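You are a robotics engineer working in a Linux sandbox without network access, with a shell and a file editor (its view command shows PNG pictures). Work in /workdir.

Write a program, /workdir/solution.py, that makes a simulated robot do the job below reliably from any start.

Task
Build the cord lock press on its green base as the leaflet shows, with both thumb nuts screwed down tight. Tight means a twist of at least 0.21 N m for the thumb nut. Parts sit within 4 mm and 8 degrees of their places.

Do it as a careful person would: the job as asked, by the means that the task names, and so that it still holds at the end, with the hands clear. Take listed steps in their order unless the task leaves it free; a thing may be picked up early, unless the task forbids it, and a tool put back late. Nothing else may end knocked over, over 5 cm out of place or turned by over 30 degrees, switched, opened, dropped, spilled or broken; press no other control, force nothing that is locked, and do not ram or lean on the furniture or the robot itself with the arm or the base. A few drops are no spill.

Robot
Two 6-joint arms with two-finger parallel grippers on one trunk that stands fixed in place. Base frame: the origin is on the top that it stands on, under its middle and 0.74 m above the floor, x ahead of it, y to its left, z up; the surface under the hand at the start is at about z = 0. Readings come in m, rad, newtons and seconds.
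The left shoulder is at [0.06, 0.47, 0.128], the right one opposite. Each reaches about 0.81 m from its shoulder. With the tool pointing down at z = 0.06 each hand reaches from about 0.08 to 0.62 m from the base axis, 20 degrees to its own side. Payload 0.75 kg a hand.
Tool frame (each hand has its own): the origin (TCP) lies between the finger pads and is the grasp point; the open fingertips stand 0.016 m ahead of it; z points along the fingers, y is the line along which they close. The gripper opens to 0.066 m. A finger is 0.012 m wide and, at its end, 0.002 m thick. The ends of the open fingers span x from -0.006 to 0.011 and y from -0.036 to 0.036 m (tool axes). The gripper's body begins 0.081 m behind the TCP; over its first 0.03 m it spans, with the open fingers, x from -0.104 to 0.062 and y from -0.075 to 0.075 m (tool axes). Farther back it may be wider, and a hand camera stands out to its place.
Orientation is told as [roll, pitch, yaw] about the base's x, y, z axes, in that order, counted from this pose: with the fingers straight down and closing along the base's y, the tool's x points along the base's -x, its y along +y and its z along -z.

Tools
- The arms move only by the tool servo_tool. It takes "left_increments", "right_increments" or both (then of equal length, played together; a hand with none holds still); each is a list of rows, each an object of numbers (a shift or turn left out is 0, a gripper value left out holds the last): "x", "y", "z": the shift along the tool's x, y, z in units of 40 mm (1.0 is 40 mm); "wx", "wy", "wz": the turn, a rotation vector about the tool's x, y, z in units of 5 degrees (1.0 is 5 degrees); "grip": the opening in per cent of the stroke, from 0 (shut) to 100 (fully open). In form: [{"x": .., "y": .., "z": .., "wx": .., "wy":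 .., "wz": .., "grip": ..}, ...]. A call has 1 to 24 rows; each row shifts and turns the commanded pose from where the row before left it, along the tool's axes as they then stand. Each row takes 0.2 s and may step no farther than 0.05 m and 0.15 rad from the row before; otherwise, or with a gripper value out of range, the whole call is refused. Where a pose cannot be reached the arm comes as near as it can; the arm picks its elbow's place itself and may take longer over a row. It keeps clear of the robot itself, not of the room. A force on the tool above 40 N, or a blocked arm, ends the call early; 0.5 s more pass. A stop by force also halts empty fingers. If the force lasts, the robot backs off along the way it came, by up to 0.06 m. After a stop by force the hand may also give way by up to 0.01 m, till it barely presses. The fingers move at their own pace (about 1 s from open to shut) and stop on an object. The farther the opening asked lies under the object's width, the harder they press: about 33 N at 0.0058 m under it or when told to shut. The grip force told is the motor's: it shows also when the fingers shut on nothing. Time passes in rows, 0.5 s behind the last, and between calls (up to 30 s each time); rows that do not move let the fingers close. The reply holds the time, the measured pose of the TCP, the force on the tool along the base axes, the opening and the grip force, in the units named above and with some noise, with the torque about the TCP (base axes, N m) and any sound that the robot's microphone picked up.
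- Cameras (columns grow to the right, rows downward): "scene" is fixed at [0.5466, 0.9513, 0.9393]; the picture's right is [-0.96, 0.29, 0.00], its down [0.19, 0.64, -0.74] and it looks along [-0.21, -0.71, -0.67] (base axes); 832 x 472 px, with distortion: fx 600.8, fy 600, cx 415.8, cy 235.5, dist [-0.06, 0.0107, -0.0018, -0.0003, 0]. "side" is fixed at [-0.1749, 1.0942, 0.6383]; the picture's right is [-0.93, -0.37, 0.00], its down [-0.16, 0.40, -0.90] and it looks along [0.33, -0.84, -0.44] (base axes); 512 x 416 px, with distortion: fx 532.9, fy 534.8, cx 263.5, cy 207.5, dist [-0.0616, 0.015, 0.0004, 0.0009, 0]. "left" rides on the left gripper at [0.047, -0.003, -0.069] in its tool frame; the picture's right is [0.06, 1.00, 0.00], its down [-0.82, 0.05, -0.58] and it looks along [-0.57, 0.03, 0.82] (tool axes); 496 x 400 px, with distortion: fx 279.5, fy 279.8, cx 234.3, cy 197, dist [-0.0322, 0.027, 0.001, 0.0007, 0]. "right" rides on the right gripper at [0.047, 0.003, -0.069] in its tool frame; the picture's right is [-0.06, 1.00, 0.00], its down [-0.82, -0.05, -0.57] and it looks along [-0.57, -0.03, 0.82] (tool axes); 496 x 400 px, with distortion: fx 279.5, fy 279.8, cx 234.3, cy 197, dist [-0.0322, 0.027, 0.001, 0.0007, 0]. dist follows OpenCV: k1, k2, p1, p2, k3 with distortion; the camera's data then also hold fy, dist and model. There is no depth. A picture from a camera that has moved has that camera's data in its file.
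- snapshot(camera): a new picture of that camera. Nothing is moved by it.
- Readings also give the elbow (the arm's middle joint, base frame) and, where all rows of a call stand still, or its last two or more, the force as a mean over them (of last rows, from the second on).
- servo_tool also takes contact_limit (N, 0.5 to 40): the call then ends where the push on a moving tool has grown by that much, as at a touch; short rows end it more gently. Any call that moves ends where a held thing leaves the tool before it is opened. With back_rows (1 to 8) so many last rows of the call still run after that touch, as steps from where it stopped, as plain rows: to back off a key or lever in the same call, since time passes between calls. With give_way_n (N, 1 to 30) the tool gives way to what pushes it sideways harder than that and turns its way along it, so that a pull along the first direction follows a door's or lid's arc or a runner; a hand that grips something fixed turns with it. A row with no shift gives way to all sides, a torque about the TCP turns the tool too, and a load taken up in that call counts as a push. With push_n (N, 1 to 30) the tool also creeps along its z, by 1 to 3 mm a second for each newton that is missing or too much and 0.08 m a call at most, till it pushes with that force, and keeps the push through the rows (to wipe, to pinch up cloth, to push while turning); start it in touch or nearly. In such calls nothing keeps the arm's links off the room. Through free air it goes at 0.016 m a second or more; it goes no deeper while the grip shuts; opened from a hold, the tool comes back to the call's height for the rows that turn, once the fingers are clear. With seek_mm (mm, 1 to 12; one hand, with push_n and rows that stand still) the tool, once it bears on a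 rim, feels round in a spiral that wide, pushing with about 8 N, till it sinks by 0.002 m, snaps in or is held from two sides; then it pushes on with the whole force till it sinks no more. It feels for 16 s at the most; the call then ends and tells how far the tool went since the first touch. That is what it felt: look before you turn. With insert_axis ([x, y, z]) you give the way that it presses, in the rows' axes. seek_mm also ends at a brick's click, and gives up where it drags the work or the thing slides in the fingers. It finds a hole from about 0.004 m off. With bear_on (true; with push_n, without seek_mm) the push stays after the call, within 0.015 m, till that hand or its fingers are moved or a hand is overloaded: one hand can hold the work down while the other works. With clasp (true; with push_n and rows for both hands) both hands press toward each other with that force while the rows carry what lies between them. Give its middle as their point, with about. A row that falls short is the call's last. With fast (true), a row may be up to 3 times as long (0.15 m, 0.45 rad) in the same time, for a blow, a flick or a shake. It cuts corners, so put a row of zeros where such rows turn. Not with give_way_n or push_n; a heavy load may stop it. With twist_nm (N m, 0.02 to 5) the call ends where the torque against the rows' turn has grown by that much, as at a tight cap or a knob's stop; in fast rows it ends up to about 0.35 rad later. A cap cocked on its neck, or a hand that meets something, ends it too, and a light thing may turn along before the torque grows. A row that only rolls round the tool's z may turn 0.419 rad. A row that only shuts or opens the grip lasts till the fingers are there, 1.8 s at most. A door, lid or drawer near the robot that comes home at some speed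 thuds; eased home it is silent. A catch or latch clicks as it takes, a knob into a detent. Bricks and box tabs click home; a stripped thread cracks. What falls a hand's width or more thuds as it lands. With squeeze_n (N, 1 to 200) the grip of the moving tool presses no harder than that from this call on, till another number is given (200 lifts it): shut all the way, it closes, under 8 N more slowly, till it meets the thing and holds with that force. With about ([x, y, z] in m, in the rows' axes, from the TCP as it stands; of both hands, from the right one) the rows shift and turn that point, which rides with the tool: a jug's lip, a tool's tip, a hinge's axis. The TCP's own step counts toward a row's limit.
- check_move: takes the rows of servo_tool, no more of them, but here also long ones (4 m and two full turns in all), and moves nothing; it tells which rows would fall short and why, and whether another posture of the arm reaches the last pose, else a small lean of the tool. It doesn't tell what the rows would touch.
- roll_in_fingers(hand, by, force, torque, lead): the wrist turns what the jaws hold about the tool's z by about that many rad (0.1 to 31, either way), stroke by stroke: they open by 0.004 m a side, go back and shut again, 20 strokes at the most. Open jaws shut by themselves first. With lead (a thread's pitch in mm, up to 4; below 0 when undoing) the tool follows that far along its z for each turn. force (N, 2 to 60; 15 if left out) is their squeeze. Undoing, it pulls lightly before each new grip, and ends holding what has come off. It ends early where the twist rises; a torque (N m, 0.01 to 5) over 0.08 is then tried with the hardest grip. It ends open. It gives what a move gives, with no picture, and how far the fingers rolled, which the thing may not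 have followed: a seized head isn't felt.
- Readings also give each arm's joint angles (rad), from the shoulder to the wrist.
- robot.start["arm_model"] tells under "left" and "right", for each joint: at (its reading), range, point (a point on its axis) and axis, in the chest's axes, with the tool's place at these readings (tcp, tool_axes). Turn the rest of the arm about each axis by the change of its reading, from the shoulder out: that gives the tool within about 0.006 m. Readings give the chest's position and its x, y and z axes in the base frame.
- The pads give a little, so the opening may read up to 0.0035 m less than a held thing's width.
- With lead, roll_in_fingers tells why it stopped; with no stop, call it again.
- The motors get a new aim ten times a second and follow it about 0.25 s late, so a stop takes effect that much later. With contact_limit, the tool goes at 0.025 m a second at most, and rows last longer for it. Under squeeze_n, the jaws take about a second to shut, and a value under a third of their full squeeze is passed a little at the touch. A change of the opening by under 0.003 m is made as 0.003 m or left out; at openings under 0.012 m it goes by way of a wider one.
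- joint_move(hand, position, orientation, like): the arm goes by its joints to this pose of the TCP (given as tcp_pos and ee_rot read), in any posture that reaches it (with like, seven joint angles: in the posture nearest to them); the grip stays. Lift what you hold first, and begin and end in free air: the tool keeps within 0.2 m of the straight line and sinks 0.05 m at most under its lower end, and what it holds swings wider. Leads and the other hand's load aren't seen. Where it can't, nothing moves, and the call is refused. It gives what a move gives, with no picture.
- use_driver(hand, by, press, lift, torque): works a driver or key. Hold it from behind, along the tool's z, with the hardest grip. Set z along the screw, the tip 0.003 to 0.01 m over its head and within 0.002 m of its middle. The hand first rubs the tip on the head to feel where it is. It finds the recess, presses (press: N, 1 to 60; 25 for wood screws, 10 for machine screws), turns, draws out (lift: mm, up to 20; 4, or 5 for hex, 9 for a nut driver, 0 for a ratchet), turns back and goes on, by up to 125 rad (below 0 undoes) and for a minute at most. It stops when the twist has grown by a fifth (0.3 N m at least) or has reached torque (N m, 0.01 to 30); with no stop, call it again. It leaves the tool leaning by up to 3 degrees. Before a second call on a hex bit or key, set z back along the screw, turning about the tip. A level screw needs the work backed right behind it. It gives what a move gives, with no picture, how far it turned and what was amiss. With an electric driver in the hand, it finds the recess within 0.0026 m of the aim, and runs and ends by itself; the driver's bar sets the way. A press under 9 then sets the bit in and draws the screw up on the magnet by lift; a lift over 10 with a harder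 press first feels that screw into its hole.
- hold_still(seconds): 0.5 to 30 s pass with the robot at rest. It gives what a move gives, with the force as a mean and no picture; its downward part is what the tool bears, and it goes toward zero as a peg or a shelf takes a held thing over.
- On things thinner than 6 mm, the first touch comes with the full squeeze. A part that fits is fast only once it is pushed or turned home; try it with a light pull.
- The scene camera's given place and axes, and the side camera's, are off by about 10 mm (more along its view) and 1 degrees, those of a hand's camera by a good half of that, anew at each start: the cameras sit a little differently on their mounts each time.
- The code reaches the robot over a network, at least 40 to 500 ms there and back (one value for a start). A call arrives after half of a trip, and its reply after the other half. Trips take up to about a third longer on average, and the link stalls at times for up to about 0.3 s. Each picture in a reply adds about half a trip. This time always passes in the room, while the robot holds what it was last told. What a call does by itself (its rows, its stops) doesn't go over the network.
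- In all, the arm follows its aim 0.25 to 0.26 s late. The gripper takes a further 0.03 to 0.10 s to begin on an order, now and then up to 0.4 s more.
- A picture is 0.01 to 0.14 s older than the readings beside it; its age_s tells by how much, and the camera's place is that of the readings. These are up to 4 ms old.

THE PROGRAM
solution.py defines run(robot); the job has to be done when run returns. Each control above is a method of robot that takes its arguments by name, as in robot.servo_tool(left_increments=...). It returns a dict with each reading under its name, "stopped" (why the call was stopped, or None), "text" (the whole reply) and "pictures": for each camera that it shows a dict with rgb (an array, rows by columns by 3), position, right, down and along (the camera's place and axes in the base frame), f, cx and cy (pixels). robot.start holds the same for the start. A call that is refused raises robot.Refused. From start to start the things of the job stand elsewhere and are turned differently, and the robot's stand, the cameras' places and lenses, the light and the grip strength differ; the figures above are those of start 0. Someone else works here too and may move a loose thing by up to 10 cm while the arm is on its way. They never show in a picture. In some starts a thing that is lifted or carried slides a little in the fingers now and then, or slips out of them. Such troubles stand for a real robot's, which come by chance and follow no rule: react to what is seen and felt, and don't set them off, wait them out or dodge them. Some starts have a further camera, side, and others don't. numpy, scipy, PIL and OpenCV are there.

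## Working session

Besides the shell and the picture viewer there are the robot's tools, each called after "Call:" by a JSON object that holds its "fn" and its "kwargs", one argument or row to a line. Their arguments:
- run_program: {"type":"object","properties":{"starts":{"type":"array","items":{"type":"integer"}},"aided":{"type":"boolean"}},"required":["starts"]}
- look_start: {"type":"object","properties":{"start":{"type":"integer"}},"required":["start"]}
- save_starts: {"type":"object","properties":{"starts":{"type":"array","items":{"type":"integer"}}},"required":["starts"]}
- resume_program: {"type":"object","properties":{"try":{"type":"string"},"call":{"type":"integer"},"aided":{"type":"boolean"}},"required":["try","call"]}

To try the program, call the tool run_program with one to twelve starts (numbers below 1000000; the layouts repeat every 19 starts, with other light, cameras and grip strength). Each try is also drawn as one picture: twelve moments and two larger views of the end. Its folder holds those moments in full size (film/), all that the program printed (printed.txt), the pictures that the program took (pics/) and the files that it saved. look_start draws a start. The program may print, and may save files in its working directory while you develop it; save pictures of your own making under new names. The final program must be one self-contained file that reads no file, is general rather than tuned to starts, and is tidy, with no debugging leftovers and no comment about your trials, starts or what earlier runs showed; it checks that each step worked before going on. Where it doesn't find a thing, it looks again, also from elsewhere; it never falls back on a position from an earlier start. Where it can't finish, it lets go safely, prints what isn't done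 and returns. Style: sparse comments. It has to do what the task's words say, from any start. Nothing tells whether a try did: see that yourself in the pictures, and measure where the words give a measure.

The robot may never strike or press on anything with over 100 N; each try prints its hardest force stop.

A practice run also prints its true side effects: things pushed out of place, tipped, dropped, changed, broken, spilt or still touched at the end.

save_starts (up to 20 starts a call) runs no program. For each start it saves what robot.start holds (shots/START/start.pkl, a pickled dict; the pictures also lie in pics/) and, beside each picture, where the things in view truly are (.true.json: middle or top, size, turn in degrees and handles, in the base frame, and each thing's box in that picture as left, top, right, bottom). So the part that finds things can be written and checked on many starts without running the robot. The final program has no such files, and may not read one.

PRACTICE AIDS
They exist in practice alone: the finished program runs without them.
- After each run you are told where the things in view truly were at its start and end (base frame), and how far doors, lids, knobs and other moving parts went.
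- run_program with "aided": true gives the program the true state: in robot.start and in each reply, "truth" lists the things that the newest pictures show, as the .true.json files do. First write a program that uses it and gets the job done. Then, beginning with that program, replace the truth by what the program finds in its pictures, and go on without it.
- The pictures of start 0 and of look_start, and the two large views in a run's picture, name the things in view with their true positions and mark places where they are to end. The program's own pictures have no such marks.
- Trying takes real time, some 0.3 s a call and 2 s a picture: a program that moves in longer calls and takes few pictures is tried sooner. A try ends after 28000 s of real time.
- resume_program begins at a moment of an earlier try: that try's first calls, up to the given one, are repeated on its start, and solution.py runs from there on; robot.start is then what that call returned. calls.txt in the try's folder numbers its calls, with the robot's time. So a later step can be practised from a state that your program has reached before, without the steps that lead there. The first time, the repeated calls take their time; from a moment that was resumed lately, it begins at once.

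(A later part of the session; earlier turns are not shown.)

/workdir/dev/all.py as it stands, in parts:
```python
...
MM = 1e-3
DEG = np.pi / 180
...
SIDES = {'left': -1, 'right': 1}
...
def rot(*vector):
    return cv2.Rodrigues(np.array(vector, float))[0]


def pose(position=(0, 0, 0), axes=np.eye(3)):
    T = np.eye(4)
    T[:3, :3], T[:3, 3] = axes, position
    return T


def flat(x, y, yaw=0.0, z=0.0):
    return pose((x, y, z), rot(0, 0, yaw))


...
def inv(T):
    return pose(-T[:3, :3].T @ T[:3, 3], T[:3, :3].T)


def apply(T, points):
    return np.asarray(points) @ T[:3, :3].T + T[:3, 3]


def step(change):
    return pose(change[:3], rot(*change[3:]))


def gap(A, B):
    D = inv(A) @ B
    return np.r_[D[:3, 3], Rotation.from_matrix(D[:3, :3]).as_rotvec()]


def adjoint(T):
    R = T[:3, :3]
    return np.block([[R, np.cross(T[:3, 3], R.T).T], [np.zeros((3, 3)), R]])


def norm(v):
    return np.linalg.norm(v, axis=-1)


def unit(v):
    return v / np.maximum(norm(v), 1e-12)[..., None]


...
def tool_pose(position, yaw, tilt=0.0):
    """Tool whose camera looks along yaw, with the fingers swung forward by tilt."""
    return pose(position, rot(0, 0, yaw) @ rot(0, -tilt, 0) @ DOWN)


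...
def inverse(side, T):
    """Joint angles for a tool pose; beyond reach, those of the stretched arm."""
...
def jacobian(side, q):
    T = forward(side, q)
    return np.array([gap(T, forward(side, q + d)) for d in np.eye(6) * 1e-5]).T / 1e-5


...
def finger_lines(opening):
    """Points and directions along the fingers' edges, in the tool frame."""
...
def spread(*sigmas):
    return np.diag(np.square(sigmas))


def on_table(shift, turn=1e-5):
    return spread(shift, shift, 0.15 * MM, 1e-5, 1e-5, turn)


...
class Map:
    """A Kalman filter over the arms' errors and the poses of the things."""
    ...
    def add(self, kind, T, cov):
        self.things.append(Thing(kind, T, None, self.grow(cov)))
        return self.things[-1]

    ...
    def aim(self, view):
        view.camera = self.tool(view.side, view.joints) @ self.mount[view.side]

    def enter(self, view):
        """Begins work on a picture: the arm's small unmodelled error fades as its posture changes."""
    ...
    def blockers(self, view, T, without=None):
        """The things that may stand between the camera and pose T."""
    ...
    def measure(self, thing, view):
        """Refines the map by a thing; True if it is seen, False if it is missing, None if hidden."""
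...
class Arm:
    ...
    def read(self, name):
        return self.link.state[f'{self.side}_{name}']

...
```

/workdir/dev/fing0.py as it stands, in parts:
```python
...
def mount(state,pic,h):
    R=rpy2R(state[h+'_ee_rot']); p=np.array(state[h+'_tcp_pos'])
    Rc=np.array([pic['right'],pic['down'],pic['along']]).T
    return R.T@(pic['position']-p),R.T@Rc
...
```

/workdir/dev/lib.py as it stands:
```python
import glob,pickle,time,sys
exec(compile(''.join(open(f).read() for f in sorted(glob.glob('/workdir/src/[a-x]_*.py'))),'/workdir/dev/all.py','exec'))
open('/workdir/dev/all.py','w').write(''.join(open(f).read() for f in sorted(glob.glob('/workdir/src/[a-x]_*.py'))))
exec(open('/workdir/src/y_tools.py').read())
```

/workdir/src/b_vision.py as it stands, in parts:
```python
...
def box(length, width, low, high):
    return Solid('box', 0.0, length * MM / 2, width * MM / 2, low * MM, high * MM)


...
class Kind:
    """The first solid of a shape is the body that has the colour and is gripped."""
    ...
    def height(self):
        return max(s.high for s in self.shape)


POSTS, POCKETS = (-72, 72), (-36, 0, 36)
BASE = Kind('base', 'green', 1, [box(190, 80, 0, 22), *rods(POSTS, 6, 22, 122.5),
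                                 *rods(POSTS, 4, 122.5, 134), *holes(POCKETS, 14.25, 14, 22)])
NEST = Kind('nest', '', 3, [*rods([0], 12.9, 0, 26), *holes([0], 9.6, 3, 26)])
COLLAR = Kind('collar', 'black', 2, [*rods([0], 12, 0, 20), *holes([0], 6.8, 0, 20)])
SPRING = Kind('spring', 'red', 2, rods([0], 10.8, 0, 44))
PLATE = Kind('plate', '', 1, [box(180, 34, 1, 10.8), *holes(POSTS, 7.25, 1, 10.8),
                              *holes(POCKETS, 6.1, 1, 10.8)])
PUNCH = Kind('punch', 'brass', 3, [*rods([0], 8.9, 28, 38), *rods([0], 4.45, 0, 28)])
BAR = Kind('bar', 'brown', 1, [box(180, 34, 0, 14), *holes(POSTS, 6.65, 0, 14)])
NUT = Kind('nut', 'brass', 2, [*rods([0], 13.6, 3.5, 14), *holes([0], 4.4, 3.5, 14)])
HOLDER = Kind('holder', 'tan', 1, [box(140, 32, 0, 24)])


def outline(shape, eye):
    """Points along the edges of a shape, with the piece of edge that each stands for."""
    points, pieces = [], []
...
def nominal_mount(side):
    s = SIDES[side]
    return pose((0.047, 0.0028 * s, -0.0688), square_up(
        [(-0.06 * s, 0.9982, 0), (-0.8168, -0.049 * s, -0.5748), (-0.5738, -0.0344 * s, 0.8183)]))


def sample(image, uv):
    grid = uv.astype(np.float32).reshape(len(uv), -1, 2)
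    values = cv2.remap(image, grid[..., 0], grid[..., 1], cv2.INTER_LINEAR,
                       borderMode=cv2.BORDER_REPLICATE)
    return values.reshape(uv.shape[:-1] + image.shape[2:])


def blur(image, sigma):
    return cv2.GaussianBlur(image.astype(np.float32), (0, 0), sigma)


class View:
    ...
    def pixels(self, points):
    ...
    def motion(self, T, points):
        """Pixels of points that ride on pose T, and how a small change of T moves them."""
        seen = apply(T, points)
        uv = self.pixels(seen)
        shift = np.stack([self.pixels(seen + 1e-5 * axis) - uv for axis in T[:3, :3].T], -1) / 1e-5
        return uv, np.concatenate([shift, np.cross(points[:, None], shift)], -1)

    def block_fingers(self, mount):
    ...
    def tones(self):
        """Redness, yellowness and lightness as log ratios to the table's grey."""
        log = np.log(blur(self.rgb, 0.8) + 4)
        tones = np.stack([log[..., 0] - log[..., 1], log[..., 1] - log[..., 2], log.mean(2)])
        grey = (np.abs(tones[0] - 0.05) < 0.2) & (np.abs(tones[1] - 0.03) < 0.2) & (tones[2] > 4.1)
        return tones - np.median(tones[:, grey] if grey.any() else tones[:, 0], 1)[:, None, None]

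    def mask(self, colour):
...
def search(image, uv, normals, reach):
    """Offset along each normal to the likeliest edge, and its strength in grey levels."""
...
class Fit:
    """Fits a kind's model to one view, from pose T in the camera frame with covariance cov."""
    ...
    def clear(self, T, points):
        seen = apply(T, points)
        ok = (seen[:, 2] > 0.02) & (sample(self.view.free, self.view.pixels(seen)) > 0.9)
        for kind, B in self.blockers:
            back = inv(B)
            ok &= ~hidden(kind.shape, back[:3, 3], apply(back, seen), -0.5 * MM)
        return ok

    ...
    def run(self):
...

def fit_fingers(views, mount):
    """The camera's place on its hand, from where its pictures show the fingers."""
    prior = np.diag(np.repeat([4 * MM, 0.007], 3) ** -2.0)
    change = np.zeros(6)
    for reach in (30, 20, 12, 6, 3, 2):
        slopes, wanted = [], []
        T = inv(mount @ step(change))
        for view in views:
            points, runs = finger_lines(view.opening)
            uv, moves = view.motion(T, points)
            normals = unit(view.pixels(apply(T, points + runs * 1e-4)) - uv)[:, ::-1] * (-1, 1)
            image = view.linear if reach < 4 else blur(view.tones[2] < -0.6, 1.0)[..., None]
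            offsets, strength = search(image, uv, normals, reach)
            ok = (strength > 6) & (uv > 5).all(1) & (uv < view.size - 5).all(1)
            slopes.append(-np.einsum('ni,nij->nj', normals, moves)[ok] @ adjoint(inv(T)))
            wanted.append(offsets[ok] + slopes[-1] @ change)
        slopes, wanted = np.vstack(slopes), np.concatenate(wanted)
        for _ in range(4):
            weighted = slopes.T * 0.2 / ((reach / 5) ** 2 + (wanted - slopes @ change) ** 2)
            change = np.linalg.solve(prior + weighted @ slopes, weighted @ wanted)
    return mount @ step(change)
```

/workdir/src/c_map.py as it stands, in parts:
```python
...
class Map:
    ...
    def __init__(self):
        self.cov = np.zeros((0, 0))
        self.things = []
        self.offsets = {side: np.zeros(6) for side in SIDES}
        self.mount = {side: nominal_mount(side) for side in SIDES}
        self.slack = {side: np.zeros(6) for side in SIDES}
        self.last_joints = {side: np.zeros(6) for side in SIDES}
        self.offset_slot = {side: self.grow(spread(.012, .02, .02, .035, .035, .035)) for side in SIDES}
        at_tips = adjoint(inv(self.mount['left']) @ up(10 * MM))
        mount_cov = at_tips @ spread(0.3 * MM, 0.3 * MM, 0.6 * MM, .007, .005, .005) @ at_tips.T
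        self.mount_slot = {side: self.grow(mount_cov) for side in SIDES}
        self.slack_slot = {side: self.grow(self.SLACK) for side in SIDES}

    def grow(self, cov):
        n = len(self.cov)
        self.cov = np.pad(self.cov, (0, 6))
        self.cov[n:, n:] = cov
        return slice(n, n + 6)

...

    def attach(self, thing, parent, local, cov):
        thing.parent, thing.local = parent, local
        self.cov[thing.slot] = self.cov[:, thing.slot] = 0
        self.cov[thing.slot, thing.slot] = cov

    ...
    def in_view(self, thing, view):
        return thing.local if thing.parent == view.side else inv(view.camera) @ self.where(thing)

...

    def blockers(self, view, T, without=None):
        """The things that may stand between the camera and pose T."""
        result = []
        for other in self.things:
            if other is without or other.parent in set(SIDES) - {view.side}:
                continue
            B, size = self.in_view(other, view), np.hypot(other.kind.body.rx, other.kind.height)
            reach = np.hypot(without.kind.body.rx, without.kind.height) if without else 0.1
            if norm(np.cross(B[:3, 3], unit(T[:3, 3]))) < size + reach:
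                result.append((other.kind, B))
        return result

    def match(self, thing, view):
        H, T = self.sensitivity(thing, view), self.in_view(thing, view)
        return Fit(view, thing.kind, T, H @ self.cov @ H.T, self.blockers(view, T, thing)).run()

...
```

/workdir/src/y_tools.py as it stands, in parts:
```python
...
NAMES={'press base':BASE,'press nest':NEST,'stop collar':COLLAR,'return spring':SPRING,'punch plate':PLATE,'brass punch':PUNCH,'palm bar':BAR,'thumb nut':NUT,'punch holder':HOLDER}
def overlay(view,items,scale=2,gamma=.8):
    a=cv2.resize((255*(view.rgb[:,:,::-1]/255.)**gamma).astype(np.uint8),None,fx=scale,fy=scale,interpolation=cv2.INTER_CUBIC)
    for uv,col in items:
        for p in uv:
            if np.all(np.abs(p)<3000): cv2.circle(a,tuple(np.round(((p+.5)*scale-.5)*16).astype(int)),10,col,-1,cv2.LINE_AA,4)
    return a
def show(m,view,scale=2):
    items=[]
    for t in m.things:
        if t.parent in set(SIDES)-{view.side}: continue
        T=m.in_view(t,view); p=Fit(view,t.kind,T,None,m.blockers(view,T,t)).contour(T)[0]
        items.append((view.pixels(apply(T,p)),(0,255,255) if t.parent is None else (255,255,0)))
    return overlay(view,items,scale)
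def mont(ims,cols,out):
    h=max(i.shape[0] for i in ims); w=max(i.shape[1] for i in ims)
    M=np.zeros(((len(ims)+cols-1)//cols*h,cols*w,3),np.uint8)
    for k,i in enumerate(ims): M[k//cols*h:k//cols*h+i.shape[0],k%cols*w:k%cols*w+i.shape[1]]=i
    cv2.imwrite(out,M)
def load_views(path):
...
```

View /workdir/dev/v.png

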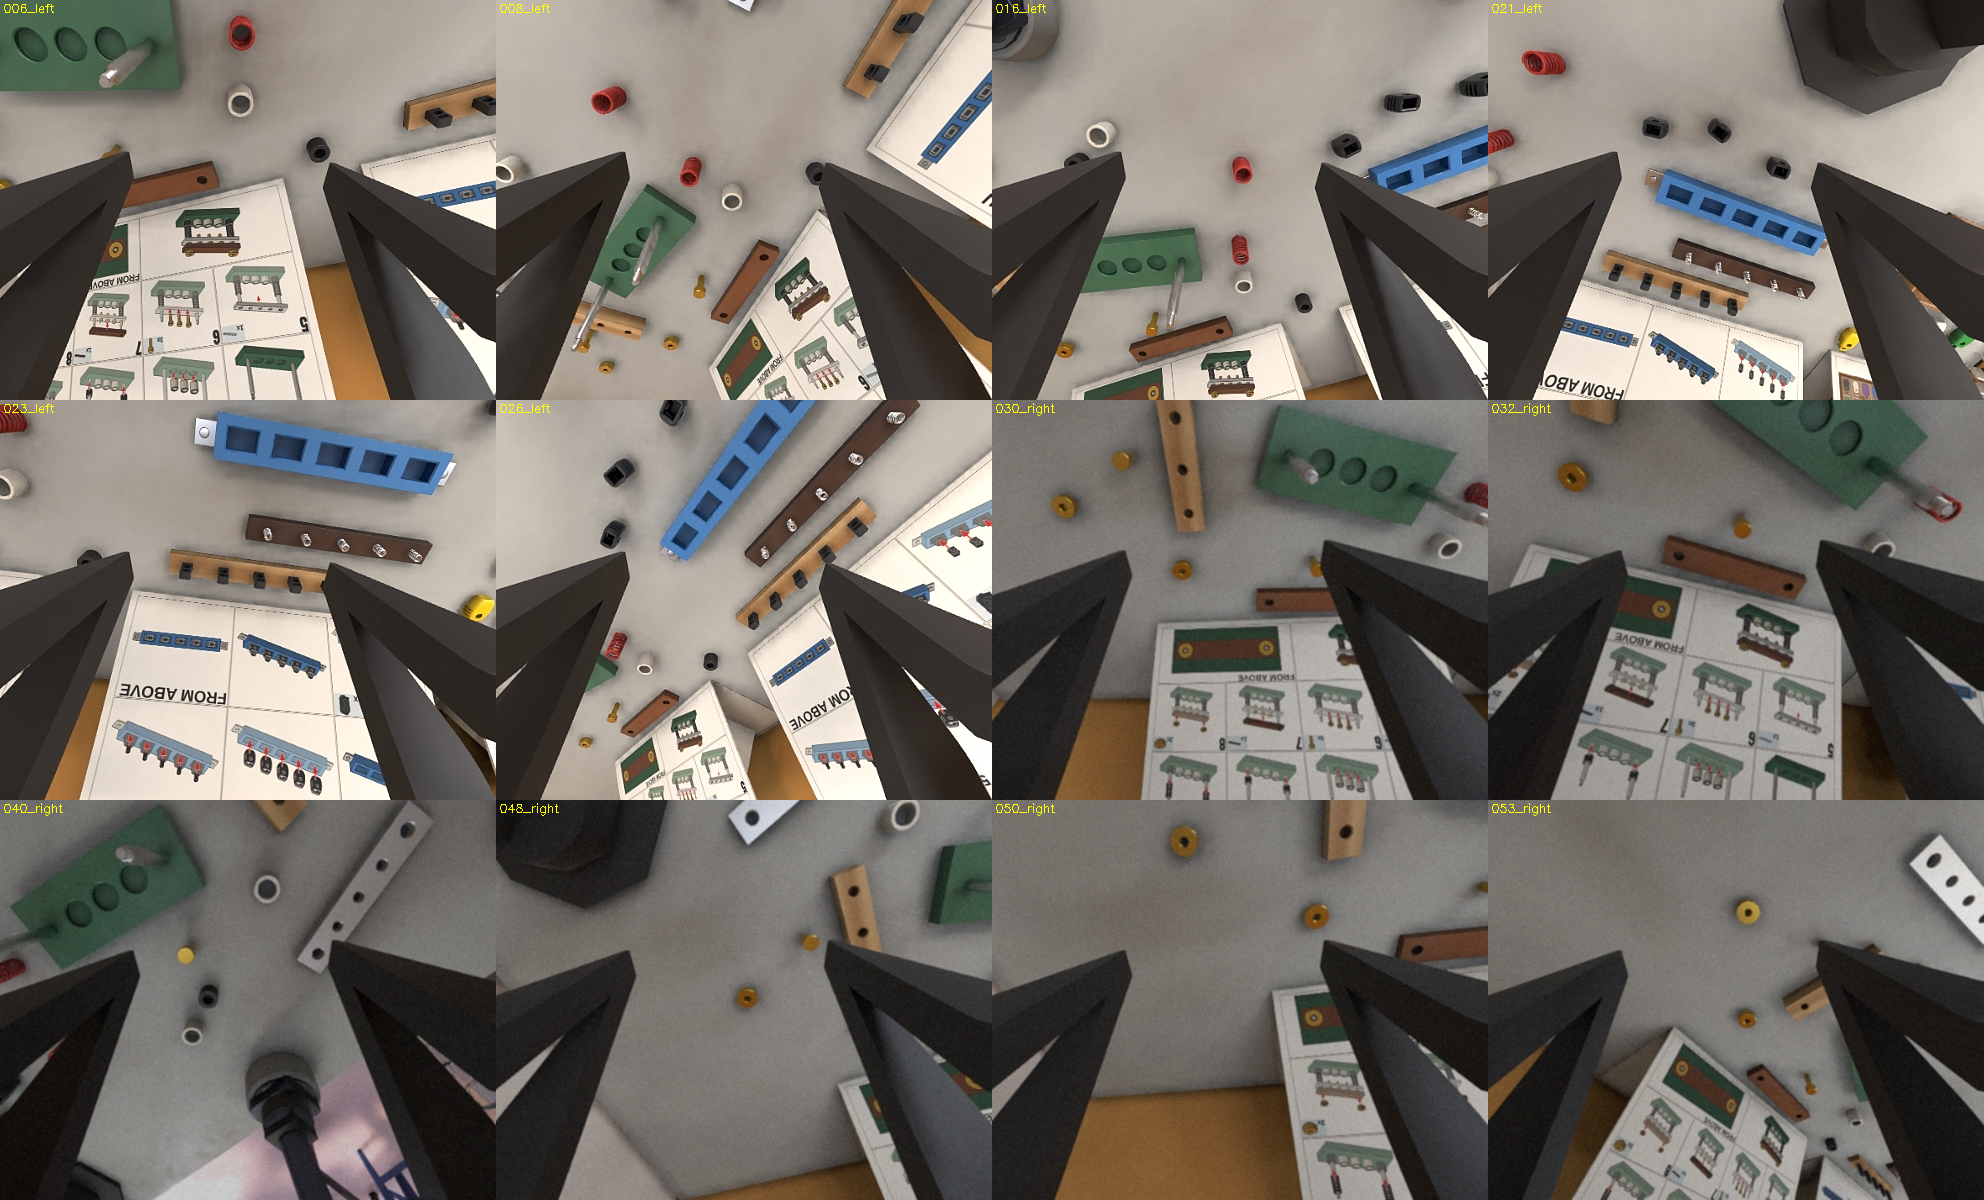

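```bash
cd /workdir/src && python - <<'EOF'
s=open('b_vision.py').read()
s=s.replace("""HOLDER = Kind('holder', 'tan', 1, [box(140, 32, 0, 24)])
""","""HOLDER = Kind('holder', 'tan', 1, [box(140, 32, 0, 24)])
DRAWING = Kind('drawing on the leaflet', 'green', 1, [box(157, 66, -0.1, 0)])
DRAWING_POSE = pose((0, 0, 46 * MM), rot(63 * DEG, 0, 0))
PARTS = (BAR, PLATE, SPRING, NEST, COLLAR, PUNCH, NUT)
""")
open('b_vision.py','w').write(s)
EOF
cat > d_find.py <<'EOF'
# ---------------------------------------------------------------- finding things

CELL = 1.5 * MM
GRID_ORIGIN, GRID_SHAPE = np.array([-0.03, -0.6]), (496, 768)


def from_above(view, image, level):
    """An image laid out on the plane z = level, and how well the view shows each cell."""
    cells = np.stack(np.mgrid[3.5:GRID_SHAPE[0]:8, 3.5:GRID_SHAPE[1]:8], -1)
    points = np.dstack([GRID_ORIGIN + cells * CELL, np.full(cells.shape[:2], level)])
    seen = apply(inv(view.camera), points)
    steep = np.clip((view.camera[2, 3] - level) / norm(seen) - 0.45, 0, 1)
    coarse = np.dstack([view.pixels(seen), steep / norm(seen) ** 2 * (seen[..., 2] > 0.05)])
    fine = cv2.resize(coarse.astype(np.float32), GRID_SHAPE[::-1])
    return sample(image, fine[..., :2]), sample(view.free, fine[..., :2]) * fine[..., 2]


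def balanced(inside, outside):
    return (inside / inside.sum() - outside / outside.sum()).astype(np.float32)


def kernel_axes(reach, yaw=0.0):
    x, y = np.mgrid[-int(reach / CELL):int(reach / CELL) + 1, -int(reach / CELL):int(reach / CELL) + 1] * CELL
    return x * np.cos(yaw) + y * np.sin(yaw), y * np.cos(yaw) - x * np.sin(yaw)


def evidence(view, kind):
    """How much each cell looks like a kind (of long kinds: like a piece of it) in one view."""
    body, r = kind.body, np.hypot(*kernel_axes(0.03))
    if kind.colour:
        level = DRAWING_POSE[2, 3] if kind is DRAWING else 0.4 * body.low + 0.6 * body.high
        image, weight = from_above(view, view.mask(kind.colour), level)
        kernel = balanced(r < 0.85 * body.rx, (r > body.rx + 0.009) & (r < 0.03)) if kind.round else None
    else:
        image, weight = from_above(view, view.tones[2], body.high)
        bore = kind.shape[-1].rx
        kernel = balanced((r > bore + MM / 2) & (r < bore + 3 * MM), (r > bore / 2) & (r < bore - MM / 2))
    if kernel is None:
        return image, weight
    response = cv2.filter2D(image, -1, kernel)
    if kind is NEST:
        outer = balanced((r > bore) & (r < body.rx), (r > body.rx + MM) & (r < body.rx + 5 * MM))
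        response = np.minimum(response, 2 * cv2.filter2D(image, -1, outer))
    if not kind.colour:
        response = np.clip(response / 0.35, 0, 1)
    return response, cv2.erode(weight, np.ones((13, 13), np.uint8))


def overview(layers):
    return sum(a * w for a, w in layers) / (sum(w for _, w in layers) + 0.5)


def hints(views, kind):
    """Poses at which a kind may stand, the likeliest first."""
    score = overview([evidence(view, kind) for view in views])
    yaws, body = np.zeros(GRID_SHAPE), kind.body
    if not kind.round:
        layer, score = score, np.full(GRID_SHAPE, -1.0)
        for yaw in np.arange(-180, 0, 2 if kind is PLATE else 5) * DEG:
            x, y = np.abs(kernel_axes(body.rx + 0.02, yaw))
            if kind is PLATE:
                inside = np.any([np.hypot(x - s.x, y) < 2.5 * MM for s in kind.shape[1:]], 0)
            else:
                inside = (x < body.rx) & (y < body.ry)
            around = (x < body.rx + 0.015) & (y < body.ry + 0.015) & ~inside
            response = cv2.filter2D(layer, -1, balanced(inside, around))
            yaws[response > score] = yaw
            score = np.maximum(score, response)
    found = []
    for _ in range(2 * kind.count + 2):
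        cell = np.unravel_index(score.argmax(), GRID_SHAPE)
        if score[cell] < 0.12:
            break
        T = flat(*(GRID_ORIGIN + np.array(cell) * CELL), yaws[cell])
        found.append(T @ DRAWING_POSE if kind is DRAWING else T)
        cv2.circle(score, (int(cell[1]), int(cell[0])), int((body.ry + 0.01) / CELL), -1, -1)
    return found


def guess_cov(kind, shift):
    cov = on_table(shift, 1e-5 if kind.round else shift / 0.12)
    if kind is DRAWING:
        tilted = adjoint(inv(DRAWING_POSE))
        cov = tilted @ (4 * cov + spread(0, 0, 2 * MM, 0.01, 0, 0)) @ tilted.T
    return cov


def rate(world, views, kind, T, shift):
    """How well the best placed views agree that a kind stands near T, and where exactly."""
    scores, poses = [], []
    for view in sorted(views, key=lambda v: norm(v.camera[:3, 3] - T[:3, 3] - (0, 0, 0.1))):
        seen = inv(view.camera) @ T
        centre = apply(seen, [(0, 0, kind.body.high)])
        if len(scores) == 5 or seen[2, 3] < 0.03 or sample(view.free, view.pixels(centre))[0] < 1:
            continue
        match = Fit(view, kind, seen, guess_cov(kind, shift), world.blockers(view, seen)).run()
        if match:
            scores.append(match.edge_score * min(1, 0.5 + match.colour_score))
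            poses.append(T @ step(match.change))
    if not scores:
        return 0.0, T
    return np.mean(sorted(scores)[len(scores) // 3:]), poses[int(np.argsort(scores)[len(scores) // 2])]


def footprint(kind, T):
    body = kind.body
    n = int((body.rx - body.ry) / 0.01) * 2 + 1
    return apply(T, np.outer(np.linspace(-1, 1, n) * (body.rx - body.ry), (1, 0, 0)))[:, :2], body.ry


def overlap(kind, T, other, B):
    (a, ra), (b, rb) = footprint(kind, T), footprint(other, B)
    return norm(a[:, None] - b).min() < ra + rb - 6 * MM


def discover(world, views, kinds, shift=2.5 * MM):
    """Adds to the map what the views show of the kinds that it lacks."""
    def lacking(kind):
        return kind.count - sum(t.kind is kind for t in world.things)

    def taken(kind, T):
        return any(overlap(kind, T, t.kind, t.local) for t in world.things if t.parent is None)

    for view in views:
        world.aim(view)
        view.block_fingers(world.mount[view.side])
    rated = [(*rate(world, views, kind, T, shift), kind) for kind in kinds if lacking(kind)
             for T in hints(views, kind) if not taken(kind, T)]
    for score, T, kind in sorted(rated, key=lambda r: -r[0]):
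        debug('rated', kind, score, T)
        if score > 0.6 and lacking(kind) and not taken(kind, T):
            world.add(kind, T, guess_cov(kind, shift))


def find_clutter(world, views):
    """Places where something dark or coloured stands that is none of the known things."""
    layers = []
    for view in views:
        red, yellow, light = view.tones
        odd = (light < -0.7) | (np.abs(red) > 0.2) | (np.abs(yellow) > 0.2)
        layers.append(from_above(view, odd.astype(np.float32), 12 * MM))
    cells = np.argwhere(blur(overview(layers), 1.5)[::4, ::4] > 0.7) * 4
    places = GRID_ORIGIN + cells * CELL
    for thing in world.things:
        spine, radius = footprint(thing.kind, thing.local)
        places = places[norm(places[:, None] - spine).min(1) > 1.4 * radius + 6 * MM]
    return places


EOF
cat >> y_tools.py <<'EOF'
DBG=[]
def debug(*a): DBG.append(a)
EOF
cd ../dev; cat > e5.py <<'EOF'
from lib import *
ims=[]
for k in map(int,sys.argv[1:]):
    V,objs=load_views(f'/workdir/runs/006_start{k}/rec.pkl'); m=Map(); t0=time.time(); DBG.clear()
    for side in SIDES: m.mount[side]=fit_fingers([v for v in V if v.side==side][1:5],nominal_mount(side))
    discover(m,V,[BASE],12*MM)
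    for v in V: m.enter(v); m.measure(m.things[0],v)
    t1=time.time()
    discover(m,V,PARTS+(HOLDER,DRAWING)); t2=time.time()
    for v in V:
        m.enter(v)
        for t in m.things: m.measure(t,v)
    cl=find_clutter(m,V)
    good=[];bad=[]
    for _,kind,s,T in DBG:
        ok=any(NAMES.get(t['name']) is kind and norm(T[:2,3]-t['centre'][:2])<(.03 if kind is BASE else .012) for t in objs)
        (good if ok else bad).append(f'{kind.name[:3]}{s:.2f}')
    err=[min([norm(t.local[:2,3]-o['centre'][:2]) for o in objs if NAMES.get(o['name']) is t.kind]+[9])*1e3 for t in m.things if t.kind is not DRAWING]
    print(k,len(m.things),'err max %.1f'%max(err),'t %.0f %.0f %.0f'%(t1-t0,t2-t1,time.time()-t2),'worst good',good[-4:],'best bad',bad[:8])
    im=np.full((*GRID_SHAPE,3),255,np.uint8)
    for p in cl: cv2.circle(im,tuple(((p-GRID_ORIGIN)/CELL).astype(int)[::-1].tolist()),2,(0,0,0),-1)
    for t in m.things:
        sp,r=footprint(t.kind,t.local)
        for p in sp: cv2.circle(im,tuple(((p-GRID_ORIGIN)/CELL).astype(int)[::-1].tolist()),int(r/CELL),(0,0,255),1)
    ims.append(cv2.resize(im,None,fx=.5,fy=.5,interpolation=cv2.INTER_AREA))
mont(ims,5,f'v{sys.argv[1]}.png')
EOF
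export OMP_NUM_THREADS=1; python e5.py 0 1 2 3 4 & python e5.py 5 6 7 8 9; wait
```

```text
0 16 err max 2.6 t 3 14 3 worst good ['pun0.87', 'pla0.86', 'nes0.86', 'nes0.85'] best bad ['bas0.48', 'bas0.42', 'bas0.36', 'pla0.68', 'bar0.67', 'bar0.65', 'pla0.64', 'hol0.62']
1 15 err max 7.8 t 3 16 3 worst good ['nut0.85', 'spr0.85', 'pun0.83', 'nes0.81'] best bad ['bas0.49', 'bas0.24', 'bar0.80', 'hol0.72', 'hol0.72', 'bar0.70', 'col0.62', 'pla0.60']
2 16 err max 4.7 t 3 15 3 worst good ['nes0.89', 'pla0.88', 'nes0.87', 'hol0.86'] best bad ['bas0.27', 'bar0.79', 'bar0.77', 'hol0.68', 'bar0.67', 'pla0.64', 'hol0.63', 'col0.62']
3 16 err max 8.5 t 3 14 3 worst good ['nut0.87', 'pun0.86', 'pun0.81', 'nut0.77'] best bad ['bas0.41', 'bas0.27', 'bar0.77', 'bar0.72', 'bar0.71', 'pla0.66', 'pla0.63', 'col0.63']
5 16 err max 5.6 t 3 14 3 worst good ['nes0.85', 'nes0.85', 'nut0.84', 'spr0.78'] best bad ['bas0.47', 'bas0.26', 'bas0.25', 'bar0.77', 'bar0.71', 'pla0.66', 'col0.64', 'pla0.63']
6 16 err max 2.7 t 3 17 3 worst good ['pla0.87', 'nes0.87', 'nut0.82', 'pun0.82'] best bad ['bas0.51', 'bas0.46', 'bas0.38', 'bar0.77', 'hol0.75', 'bar0.72', 'pla0.67', 'hol0.65']
7 15 err max 23.3 t 3 14 3 worst good ['bas0.66', 'spr0.30'] best bad ['bas0.61', 'bas0.42', 'bas0.26', 'col0.96', 'col0.95', 'pun0.95', 'hol0.93', 'pun0.91']
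8 16 err max 4.4 t 3 13 3 worst good ['nes0.89', 'pla0.89', 'nes0.89', 'spr0.88'] best bad ['bas0.50', 'bas0.46', 'bas0.42', 'hol0.73', 'pla0.73', 'bar0.70', 'bar0.68', 'pla0.66']
9 16 err max 432.4 t 3 12 3 worst good [] best bad ['bas0.65', 'bas0.54', 'bas0.49', 'bas0.39', 'spr0.99', 'hol0.95', 'pun0.92', 'col0.92']Traceback (most recent call last):
  File "/workdir/dev/e5.py", line 7, in <module>
    for v in V: m.enter(v); m.measure(m.things[0],v)
                                      ~~~~~~~~^^^
IndexError: list index out of range
```

```bash
cd /workdir/src && python - <<'EOF'
s=open('d_find.py').read()
s=s.replace("""    scores, poses = [], []
    for view in sorted""","""    scores, poses = [], []
    thing = world.add(kind, T, guess_cov(kind, shift))
    for view in sorted""")
s=s.replace("""        match = Fit(view, kind, seen, guess_cov(kind, shift), world.blockers(view, seen)).run()
""","""        match = world.match(thing, view)
""")
s=s.replace("""            poses.append(T @ step(match.change))
    if not scores:
        return 0.0, T
    return np.mean(sorted(scores)[len(scores) // 3:]), poses[int(np.argsort(scores)[len(scores) // 2])]
""","""    world.forget(thing)
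    return np.mean(sorted(scores)[len(scores) // 3:]) if scores else 0.0
""").replace("scores, poses = [], []","scores = []").replace("near T, and where exactly.","near T.")
s=s.replace("[(*rate(world, views, kind, T, shift), kind) for","[(rate(world, views, kind, T, shift), T, kind) for")
open('d_find.py','w').write(s)
s=open('c_map.py').read()
s=s.replace("""    def attach(self""","""    def forget(self, thing):
        self.things.remove(thing)
        if thing.slot.stop == len(self.cov):
            self.cov = self.cov[:-6, :-6]

    def attach(self""")
s=s.replace("""    def blockers(self, view, T, without=None):
        \"\"\"The things that may stand between the camera and pose T.\"\"\"
        result = []
        for other in self.things:
            if other is without or other.parent in set(SIDES) - {view.side}:
                continue
            B, size = self.in_view(other, view), np.hypot(other.kind.body.rx, other.kind.height)
            reach = np.hypot(without.kind.body.rx, without.kind.height) if without else 0.1
            if norm(np.cross(B[:3, 3], unit(T[:3, 3]))) < size + reach:
                result.append((other.kind, B))
        return result
""","""    def blockers(self, thing, view):
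        \"\"\"The other things near the line of sight, with their poses in the view.\"\"\"
        sight = unit(self.in_view(thing, view)[:3, 3])
        others = [(other.kind, self.in_view(other, view)) for other in self.things
                  if other is not thing and (other.parent not in SIDES or other.parent == view.side)]
        return [(kind, T) for kind, T in others
                if norm(np.cross(T[:3, 3], sight)) < kind.size + thing.kind.size]
""")
s=s.replace("self.blockers(view, T, thing)","self.blockers(thing, view)")
open('c_map.py','w').write(s)
s=open('b_vision.py').read()
s=s.replace("""        return max(s.high for s in self.shape)
""","""        return max(s.high for s in self.shape)

    @property
    def size(self):
        return np.hypot(self.body.rx, self.height)
""")
open('b_vision.py','w').write(s)
s=open('y_tools.py').read()
s=s.replace("m.blockers(view,T,t)","m.blockers(t,view)")
open('y_tools.py','w').write(s)
EOF
cd ../dev; cat > e6.py <<'EOF'
from lib import *
np.set_printoptions(formatter={'float':lambda x:'%5.1f'%x})
for k in map(int,sys.argv[1:]):
    V,objs=load_views(f'/workdir/runs/006_start{k}/rec.pkl'); m=Map()
    for side in SIDES: m.mount[side]=fit_fingers([v for v in V if v.side==side][1:5],nominal_mount(side)); m.cov[m.offset_slot[side],m.offset_slot[side]]*=4
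    fm=dict(m.mount)
    for t in sorted(objs,key=lambda t:t['name']!='press base'):
        if t['name'] in NAMES: m.add(NAMES[t['name']],flat(*t['centre'][:2],np.radians(t['yaw'])),on_table(.0005,.01 if not NAMES[t['name']].round else 1e-5))
    sc=[]
    for v in V: m.enter(v); mt=m.match(m.things[0],v); sc.append('%d/%d'%(mt.edge_score*10,mt.colour_score*10) if mt else '-'); m.measure(m.things[0],v)
    for v in V:
        m.enter(v)
        for t in m.things: m.measure(t,v)
    print(k,*[m.offsets[s]*1e3 for s in SIDES],*[gap(nominal_mount(s),fm[s])*1e3 for s in SIDES]); print('    ',*sc)
EOF
export OMP_NUM_THREADS=1; python e6.py 0 1 2 3 4 > /tmp/a & python e6.py 5 6 7 8 9 >/tmp/b; wait; cat /tmp/a /tmp/b
```

```text
0 [  9.1   5.9  -5.3 -24.8  -3.4 -16.3] [-11.5   0.7  -1.9  19.4  13.2   3.9] [  3.1  -4.7   3.0   5.7   6.3  -1.0] [  0.9   0.4  -7.8   3.6   2.0  -1.4]
     8/9 8/9 8/9 7/8 8/9 8/9 9/9 3/1 - 9/7 9/9 9/9 8/9 9/9 9/9 8/9 8/8 8/5 - -
1 [ -8.4  63.6  16.2  -2.4 -53.3 -37.0] [ 11.5   0.7   0.6 -22.2 -10.5   6.0] [  0.3   9.0 -12.2  -1.5  -5.1   4.2] [ -2.8  -1.6  -1.4   3.8  -9.1   1.1]
     5/7 2/8 6/8 3/6 4/8 4/7 5/7 - - 6/8 8/9 8/9 9/9 9/8 8/9 9/9 8/9 9/9 10/0 4/9
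2 [-10.6   5.7  -6.1   8.5  22.2  -5.8] [ -2.4   4.4   1.6  -8.4  11.2   7.5] [  1.3  -3.2  -0.9  -0.4   4.0   0.9] [ -0.0   1.0  -1.8  -0.7   8.0  -4.8]
     8/9 8/9 8/8 8/9 8/9 8/9 9/9 - - 10/4 8/9 8/9 8/9 8/9 8/9 8/9 9/9 9/9 - 2/0
3 [-14.9  -3.0   6.9  44.5  -4.6  -4.3] [-17.2   6.7  -8.8  -2.0  43.9 -19.1] [ -1.9  -1.1   6.3  -4.2 -12.8   5.2] [ -3.9  -0.5  -8.9   0.7   6.5   7.8]
     8/8 8/9 8/9 8/9 8/8 8/9 9/9 - - - 9/9 7/9 9/9 8/9 9/9 9/9 9/9 9/8 9/8 7/8
4 [  5.4   6.8  -4.9 -24.5   9.7  62.3] [ 40.1  11.8  -5.1 -96.8 -13.2  48.5] [  2.4  -1.3   1.8   5.2  11.8  -0.2] [ -0.4  -2.5   8.4  -0.8   4.1   2.3]
     - - 5/2 9/9 9/9 8/9 8/9 - - - - - 9/10 8/9 8/9 8/9 9/9 - - -
5 [-34.9 -24.8  23.5 110.4 -16.8 -18.0] [-13.8  -8.7  12.3  46.1 -14.2   7.5] [ -3.4   1.2  -6.3  -0.6 -11.0   2.0] [ -3.5  -0.5   9.5 -10.0  -3.8   1.2]
     8/9 8/9 8/9 9/9 8/9 9/9 8/9 8/9 - - 9/9 8/3 8/9 9/9 8/9 9/9 9/9 - - -
6 [ 17.2  12.2  -8.4 -46.9   5.6 -18.8] [  4.7   2.5  -2.8 -16.0   2.6  19.8] [  0.8   3.0   5.2   5.3  -2.5  -2.0] [  1.8   0.2  -3.7  -1.1  10.0   1.6]
     8/8 8/9 8/9 7/9 8/9 9/9 9/9 - - 8/7 8/9 8/9 9/9 9/9 9/9 9/9 9/9 9/9 10/5 4/4
7 [  6.9   8.5 -14.5 -43.7  32.2 -39.8] [ 21.0  11.0  -6.5 -58.3   5.2  60.3] [  1.7   6.1  -8.1   2.0   1.2   0.2] [ -1.8   7.5  -0.2  -7.9  -8.3   8.4]
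     9/8 8/8 9/9 7/9 8/8 7/9 9/9 - - 5/4 8/9 8/10 9/9 8/9 9/9 9/9 8/9 9/9 - 4/9
8 [-20.8  -4.7  -0.8  32.6  14.4  84.6] [ -3.2  -0.2  -1.3  -3.0  10.4  49.4] [  1.7  -0.7  -1.0   1.2  -2.4   3.3] [ -1.9  -2.9   2.5   0.3   7.6  -3.9]
     8/9 8/9 8/9 7/9 8/9 8/9 9/9 - - - 8/9 8/9 9/9 9/8 8/9 9/9 9/9 9/6 9/1 8/4
9 [ 13.4   1.9  -4.9 -31.9  -7.3  38.2] [ 26.2  15.4 -11.9 -98.6  13.2  -3.9] [ -1.8  -4.3   2.1  -2.6 -12.5  -6.0] [  2.3  -1.2  -3.9   1.1  15.3  -8.1]
     9/8 8/10 8/9 8/9 8/8 9/9 9/9 - - - 8/9 9/10 7/9 3/9 7/9 8/9 8/9 4/4 - -
```

```bash
cd /workdir/dev; cat > e7.py <<'EOF'
from lib import *
ims=[]
for k,side in((1,'left'),(7,'left'),(7,'right'),(2,'right')):
    V,objs=load_views(f'/workdir/runs/006_start{k}/rec.pkl'); V=[v for v in V if v.side==side]
    M=fit_fingers(V[1:5],nominal_mount(side))
    for v in V[2:4]:
        p=finger_lines(v.opening)[0]; ims.append(overlay(v,[(v.pixels(apply(inv(M),p)),(0,255,255)),(v.pixels(apply(inv(nominal_mount(side)),p)),(255,0,255))],1,.6))
mont(ims,4,'v.png')
EOF
python e7.py
```

```text
(no output)
```

View /workdir/dev/v.png

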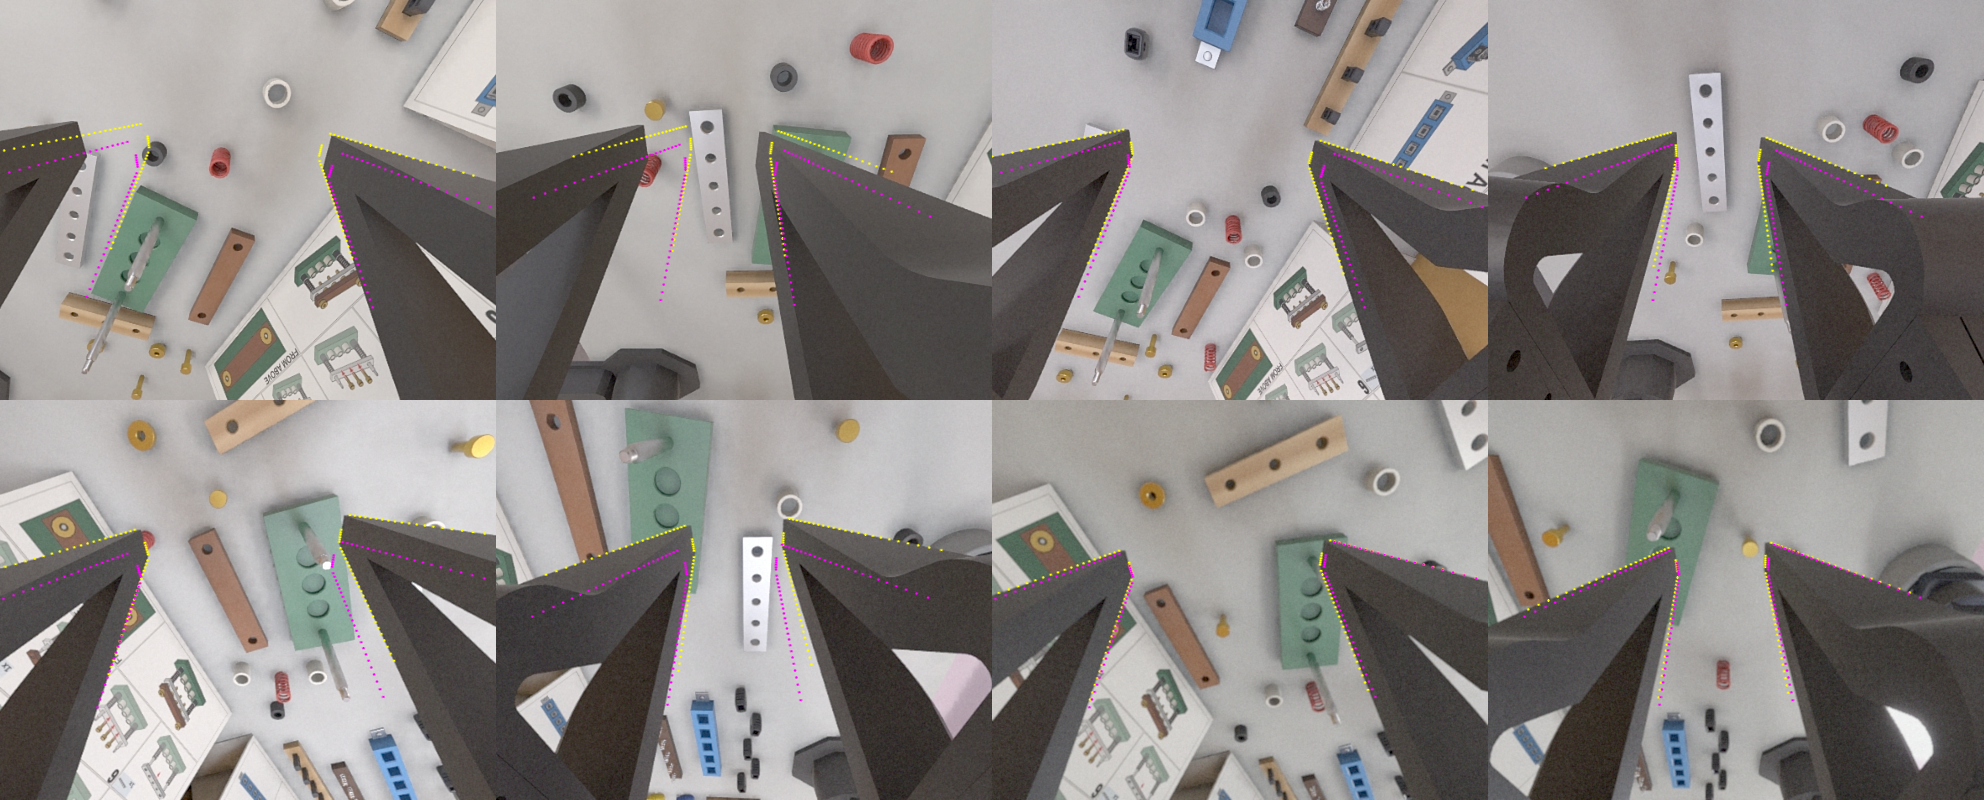

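```bash
cd /workdir/src && python - <<'EOF'
s=open('b_vision.py').read()
i=s.index('def fit_fingers')
s=s[:i]+'''def finger_corners(views):
    """The fingers' foremost corners: what stays dark in most pictures taken wide open."""
    light = np.percentile([view.tones[2] for view in views], 65, axis=0)
    dark = cv2.morphologyEx((light < -0.5).astype(np.uint8), cv2.MORPH_OPEN, np.ones((3, 3), np.uint8))
    _, labels, stats, _ = cv2.connectedComponentsWithStats(dark)
    uv = np.argwhere((dark > 0) & (stats[labels, cv2.CC_STAT_AREA] > 3000))[:, ::-1]
    halves = [uv[sign * (uv[:, 0] - views[0].centre[0]) > 0] for sign in (-1, 1)]
    return np.array([half[np.argmin(sign * half[:, 0] + 1.5 * half[:, 1])]
                     for sign, half in zip((-1, 1), halves)])


def fit_fingers(views, mount):
    """The camera's place on its hand, from where its pictures show the fingers."""
    prior = np.diag(np.array([4 * MM, 4 * MM, 8 * MM, 0.008, 0.008, 0.008]) ** -2.0)
    wide = [view for view in views if view.opening > 0.06]
    corners, change = finger_corners(wide), np.zeros(6)
    tips = np.array([(7 * MM, sign * (wide[0].opening / 2 + MM), 16.5 * MM) for sign in (-1, 1)])
    for _ in range(4):
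        T = inv(mount @ step(change))
        uv, moves = wide[0].motion(T, tips)
        slopes = -moves.reshape(4, 6) @ adjoint(inv(T))
        change = np.linalg.solve(prior + slopes.T @ slopes, slopes.T @ ((corners - uv).ravel() + slopes @ change))
    for reach in (12, 8, 5, 3, 2, 2):
        slopes, wanted = [], []
        T = inv(mount @ step(change))
        for view in views:
            points, runs = finger_lines(view.opening)
            uv, moves = view.motion(T, points)
            normals = unit(view.pixels(apply(T, points + runs * 1e-4)) - uv)[:, ::-1] * (-1, 1)
            offsets, strength = search(view.linear, uv, normals, reach)
            ok = (strength > 12) & (uv > 5).all(1) & (uv < view.size - 5).all(1)
            slopes.append(-np.einsum('ni,nij->nj', normals, moves)[ok] @ adjoint(inv(T)))
            wanted.append(offsets[ok] + slopes[-1] @ change)
        slopes, wanted = np.vstack(slopes), np.concatenate(wanted)
        for _ in range(4):
            weighted = slopes.T * 0.1 / ((reach / 4) ** 2 + (wanted - slopes @ change) ** 2)
            change = np.linalg.solve(prior + weighted @ slopes, weighted @ wanted)
    debug('fingers', len(wanted), np.percentile(np.abs(wanted - slopes @ change), [50, 90]))
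    return mount @ step(change)


'''
open('b_vision.py','w').write(s)
s=open('c_map.py').read()
s=s.replace("{side: self.grow(spread(.012, .02, .02, .035, .035, .035)) for side in SIDES}","{side: self.grow(self.offset_cov(side)) for side in SIDES}")
s=s.replace("""    def grow(self""","""    @staticmethod
    def offset_cov(side):
        \"\"\"Joint readings may be degrees off, yet leave the fingertips within millimetres.\"\"\"
        J = jacobian(side, inverse(side, tool_pose((0.3, -0.15 * SIDES[side], 0.2), 0)))[:3]
        return np.linalg.inv(np.linalg.inv(spread(.03, .02, .02, .07, .03, .05)) + J.T @ J / 0.008 ** 2)

    def grow(self""")
open('c_map.py','w').write(s)
EOF
cd ../dev; sed -i 's/if v.side==side\]\[1:5\]/if v.side==side]/' e5.py e6.py; sed -i 's/m.cov\[m.offset_slot\[side\],m.offset_slot\[side\]\]\*=4/pass/; s/print(.    .,\*sc)/print("   ",DBG[-2:],[gap(np.eye(4),m.mount[s]@inv(fm[s]))*1e3 for s in SIDES])/' e6.py; sed -i "s/    discover(m,V,\[BASE\],12\*MM)/    DBG.clear(); discover(m,V,[BASE],8*MM)/" e5.py
export OMP_NUM_THREADS=1; python e6.py 0 1 2 3 4 > /tmp/a & python e6.py 5 6 7 8 9 >/tmp/b; wait; cat /tmp/a /tmp/b | sed 's/array//g; s/fingers//g; s/  */ /g' | awk 'NR%2==0||NR==3'; python e5.py 0 1 2 3 4 >/tmp/a & python e5.py 5 6 7 8 9 >/tmp/b; wait; cat /tmp/a /tmp/b | tr -d "',"
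```

```text
 [('', 891, ([ 0.1, 0.3])), ('', 1015, ([ 0.1, 0.6]))] [([ 0.0, -0.0, 0.3, 2.6, -2.7, 0.2]), ([ 0.0, 0.1, -0.1, 8.5, -2.6, -0.0])]
1 [ -9.2 12.5 -15.8 -12.1 43.5 -31.9] [ 12.4 -1.3 2.9 -23.8 -11.6 3.5] [ 8.0 1.5 18.6 -1.4 -0.6 1.5] [ -2.7 -1.6 -1.4 3.5 -9.5 1.0]
 [('', 711, ([ 0.1, 0.9])), ('', 955, ([ 0.1, 0.3]))] [([ -0.3, 0.2, -0.3, 0.8, 3.9, 0.3]), ([ -0.1, 0.1, 0.2, -2.1, -2.6, 0.1])]
 [('', 959, ([ 0.1, 0.3])), ('', 941, ([ 0.1, 0.3]))] [([ -0.0, 0.2, -0.2, -3.5, -4.1, -0.1]), ([ -0.2, 0.1, -0.0, 7.2, 0.4, 0.1])]
 [('', 916, ([ 0.1, 0.5])), ('', 978, ([ 0.2, 0.6]))] [([ 0.1, -0.0, 0.2, -11.5, 3.1, -0.2]), ([ -0.4, -0.2, -0.2, -5.7, -1.7, 0.4])]
 [('', 926, ([ 0.1, 0.2])), ('', 876, ([ 0.2, 0.5]))] [([ -0.2, 0.1, 0.2, 4.2, -6.8, -0.8]), ([ -0.2, 0.5, 0.2, 5.1, 6.9, 1.2])]
 [('', 949, ([ 0.2, 0.5])), ('', 879, ([ 0.2, 0.7]))] [([ 0.4, -0.1, 0.2, -18.2, -3.4, -0.6]), ([ 0.4, 0.0, 0.4, -6.1, 2.0, -0.3])]
 [('', 915, ([ 0.2, 0.6])), ('', 976, ([ 0.1, 0.5]))] [([ -0.0, -0.3, 0.4, -0.4, 4.9, -0.2]), ([ -0.0, 0.3, 0.1, 11.7, 0.2, 0.0])]
 [('', 997, ([ 0.1, 0.3])), ('', 952, ([ 0.1, 0.4]))] [([ -0.2, 0.3, 0.0, -0.2, 2.5, 0.3]), ([ -0.1, 0.5, 0.4, -0.9, 5.4, 1.7])]
 [('', 974, ([ 0.1, 0.3])), ('', 952, ([ 0.1, 0.2]))] [([ -0.1, 0.4, -0.0, -0.4, -0.1, -1.1]), ([ -0.2, 0.0, 0.1, -0.4, -1.7, 0.5])]
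 [('', 945, ([ 0.1, 0.4])), ('', 972, ([ 0.1, 0.5]))] [([ -0.0, -0.2, 0.2, -15.1, -0.9, -0.4]), ([ -0.3, 0.5, 0.1, 13.6, 2.3, -0.5])]
0 16 err max 2.6 t 3 14 3 worst good [pun0.87 pla0.86 nes0.86 nes0.85] best bad [bas0.57 bas0.54 bas0.39 pla0.68 bar0.67 bar0.65 pla0.64 hol0.64]
1 16 err max 7.4 t 3 14 3 worst good [nes0.91 nes0.88 nut0.86 pla0.85] best bad [bas0.64 bas0.49 bas0.26 bar0.80 bar0.72 hol0.72 col0.67 hol0.64]
2 16 err max 4.7 t 3 15 4 worst good [nes0.89 pla0.87 nes0.86 hol0.86] best bad [bas0.71 bas0.50 bas0.30 bar0.80 bar0.75 bar0.70 hol0.66 hol0.64]
3 16 err max 8.0 t 3 16 3 worst good [nut0.87 pun0.86 pun0.82 nut0.76] best bad [bas0.69 bas0.49 bas0.28 bar0.78 bar0.72 bar0.71 pla0.66 hol0.65]
4 16 err max 3.0 t 3 15 3 worst good [nes0.86 nes0.86 pun0.85 pla0.77] best bad [bas0.62 bas0.50 bas0.24 bar0.75 bar0.74 bar0.72 pla0.61 hol0.61]
5 16 err max 5.5 t 3 14 3 worst good [nes0.85 nes0.85 nut0.85 spr0.78] best bad [bas0.72 bas0.31 bas0.24 bar0.77 bar0.71 pla0.66 col0.65 pla0.63]
6 16 err max 3.0 t 3 14 3 worst good [nes0.87 pla0.87 nut0.83 pun0.82] best bad [bas0.61 bas0.53 bas0.49 bar0.77 bar0.72 pla0.67 hol0.66 hol0.64]
7 16 err max 3.5 t 3 16 4 worst good [pun0.89 nut0.88 nes0.87 spr0.86] best bad [bas0.84 bas0.52 bas0.28 bar0.80 bar0.78 pla0.73 bar0.69 pla0.66]
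8 16 err max 4.3 t 4 16 3 worst good [pla0.89 nes0.89 nes0.89 spr0.87] best bad [bas0.59 bas0.50 bas0.45 pla0.73 bar0.71 bar0.69 pla0.66 hol0.63]
9 16 err max 5.1 t 3 15 4 worst good [nes0.90 nut0.89 nes0.88 pla0.84] best bad [bas0.66 bas0.56 bas0.43 hol0.80 bar0.78 bar0.74 hol0.68 pla0.67]
```

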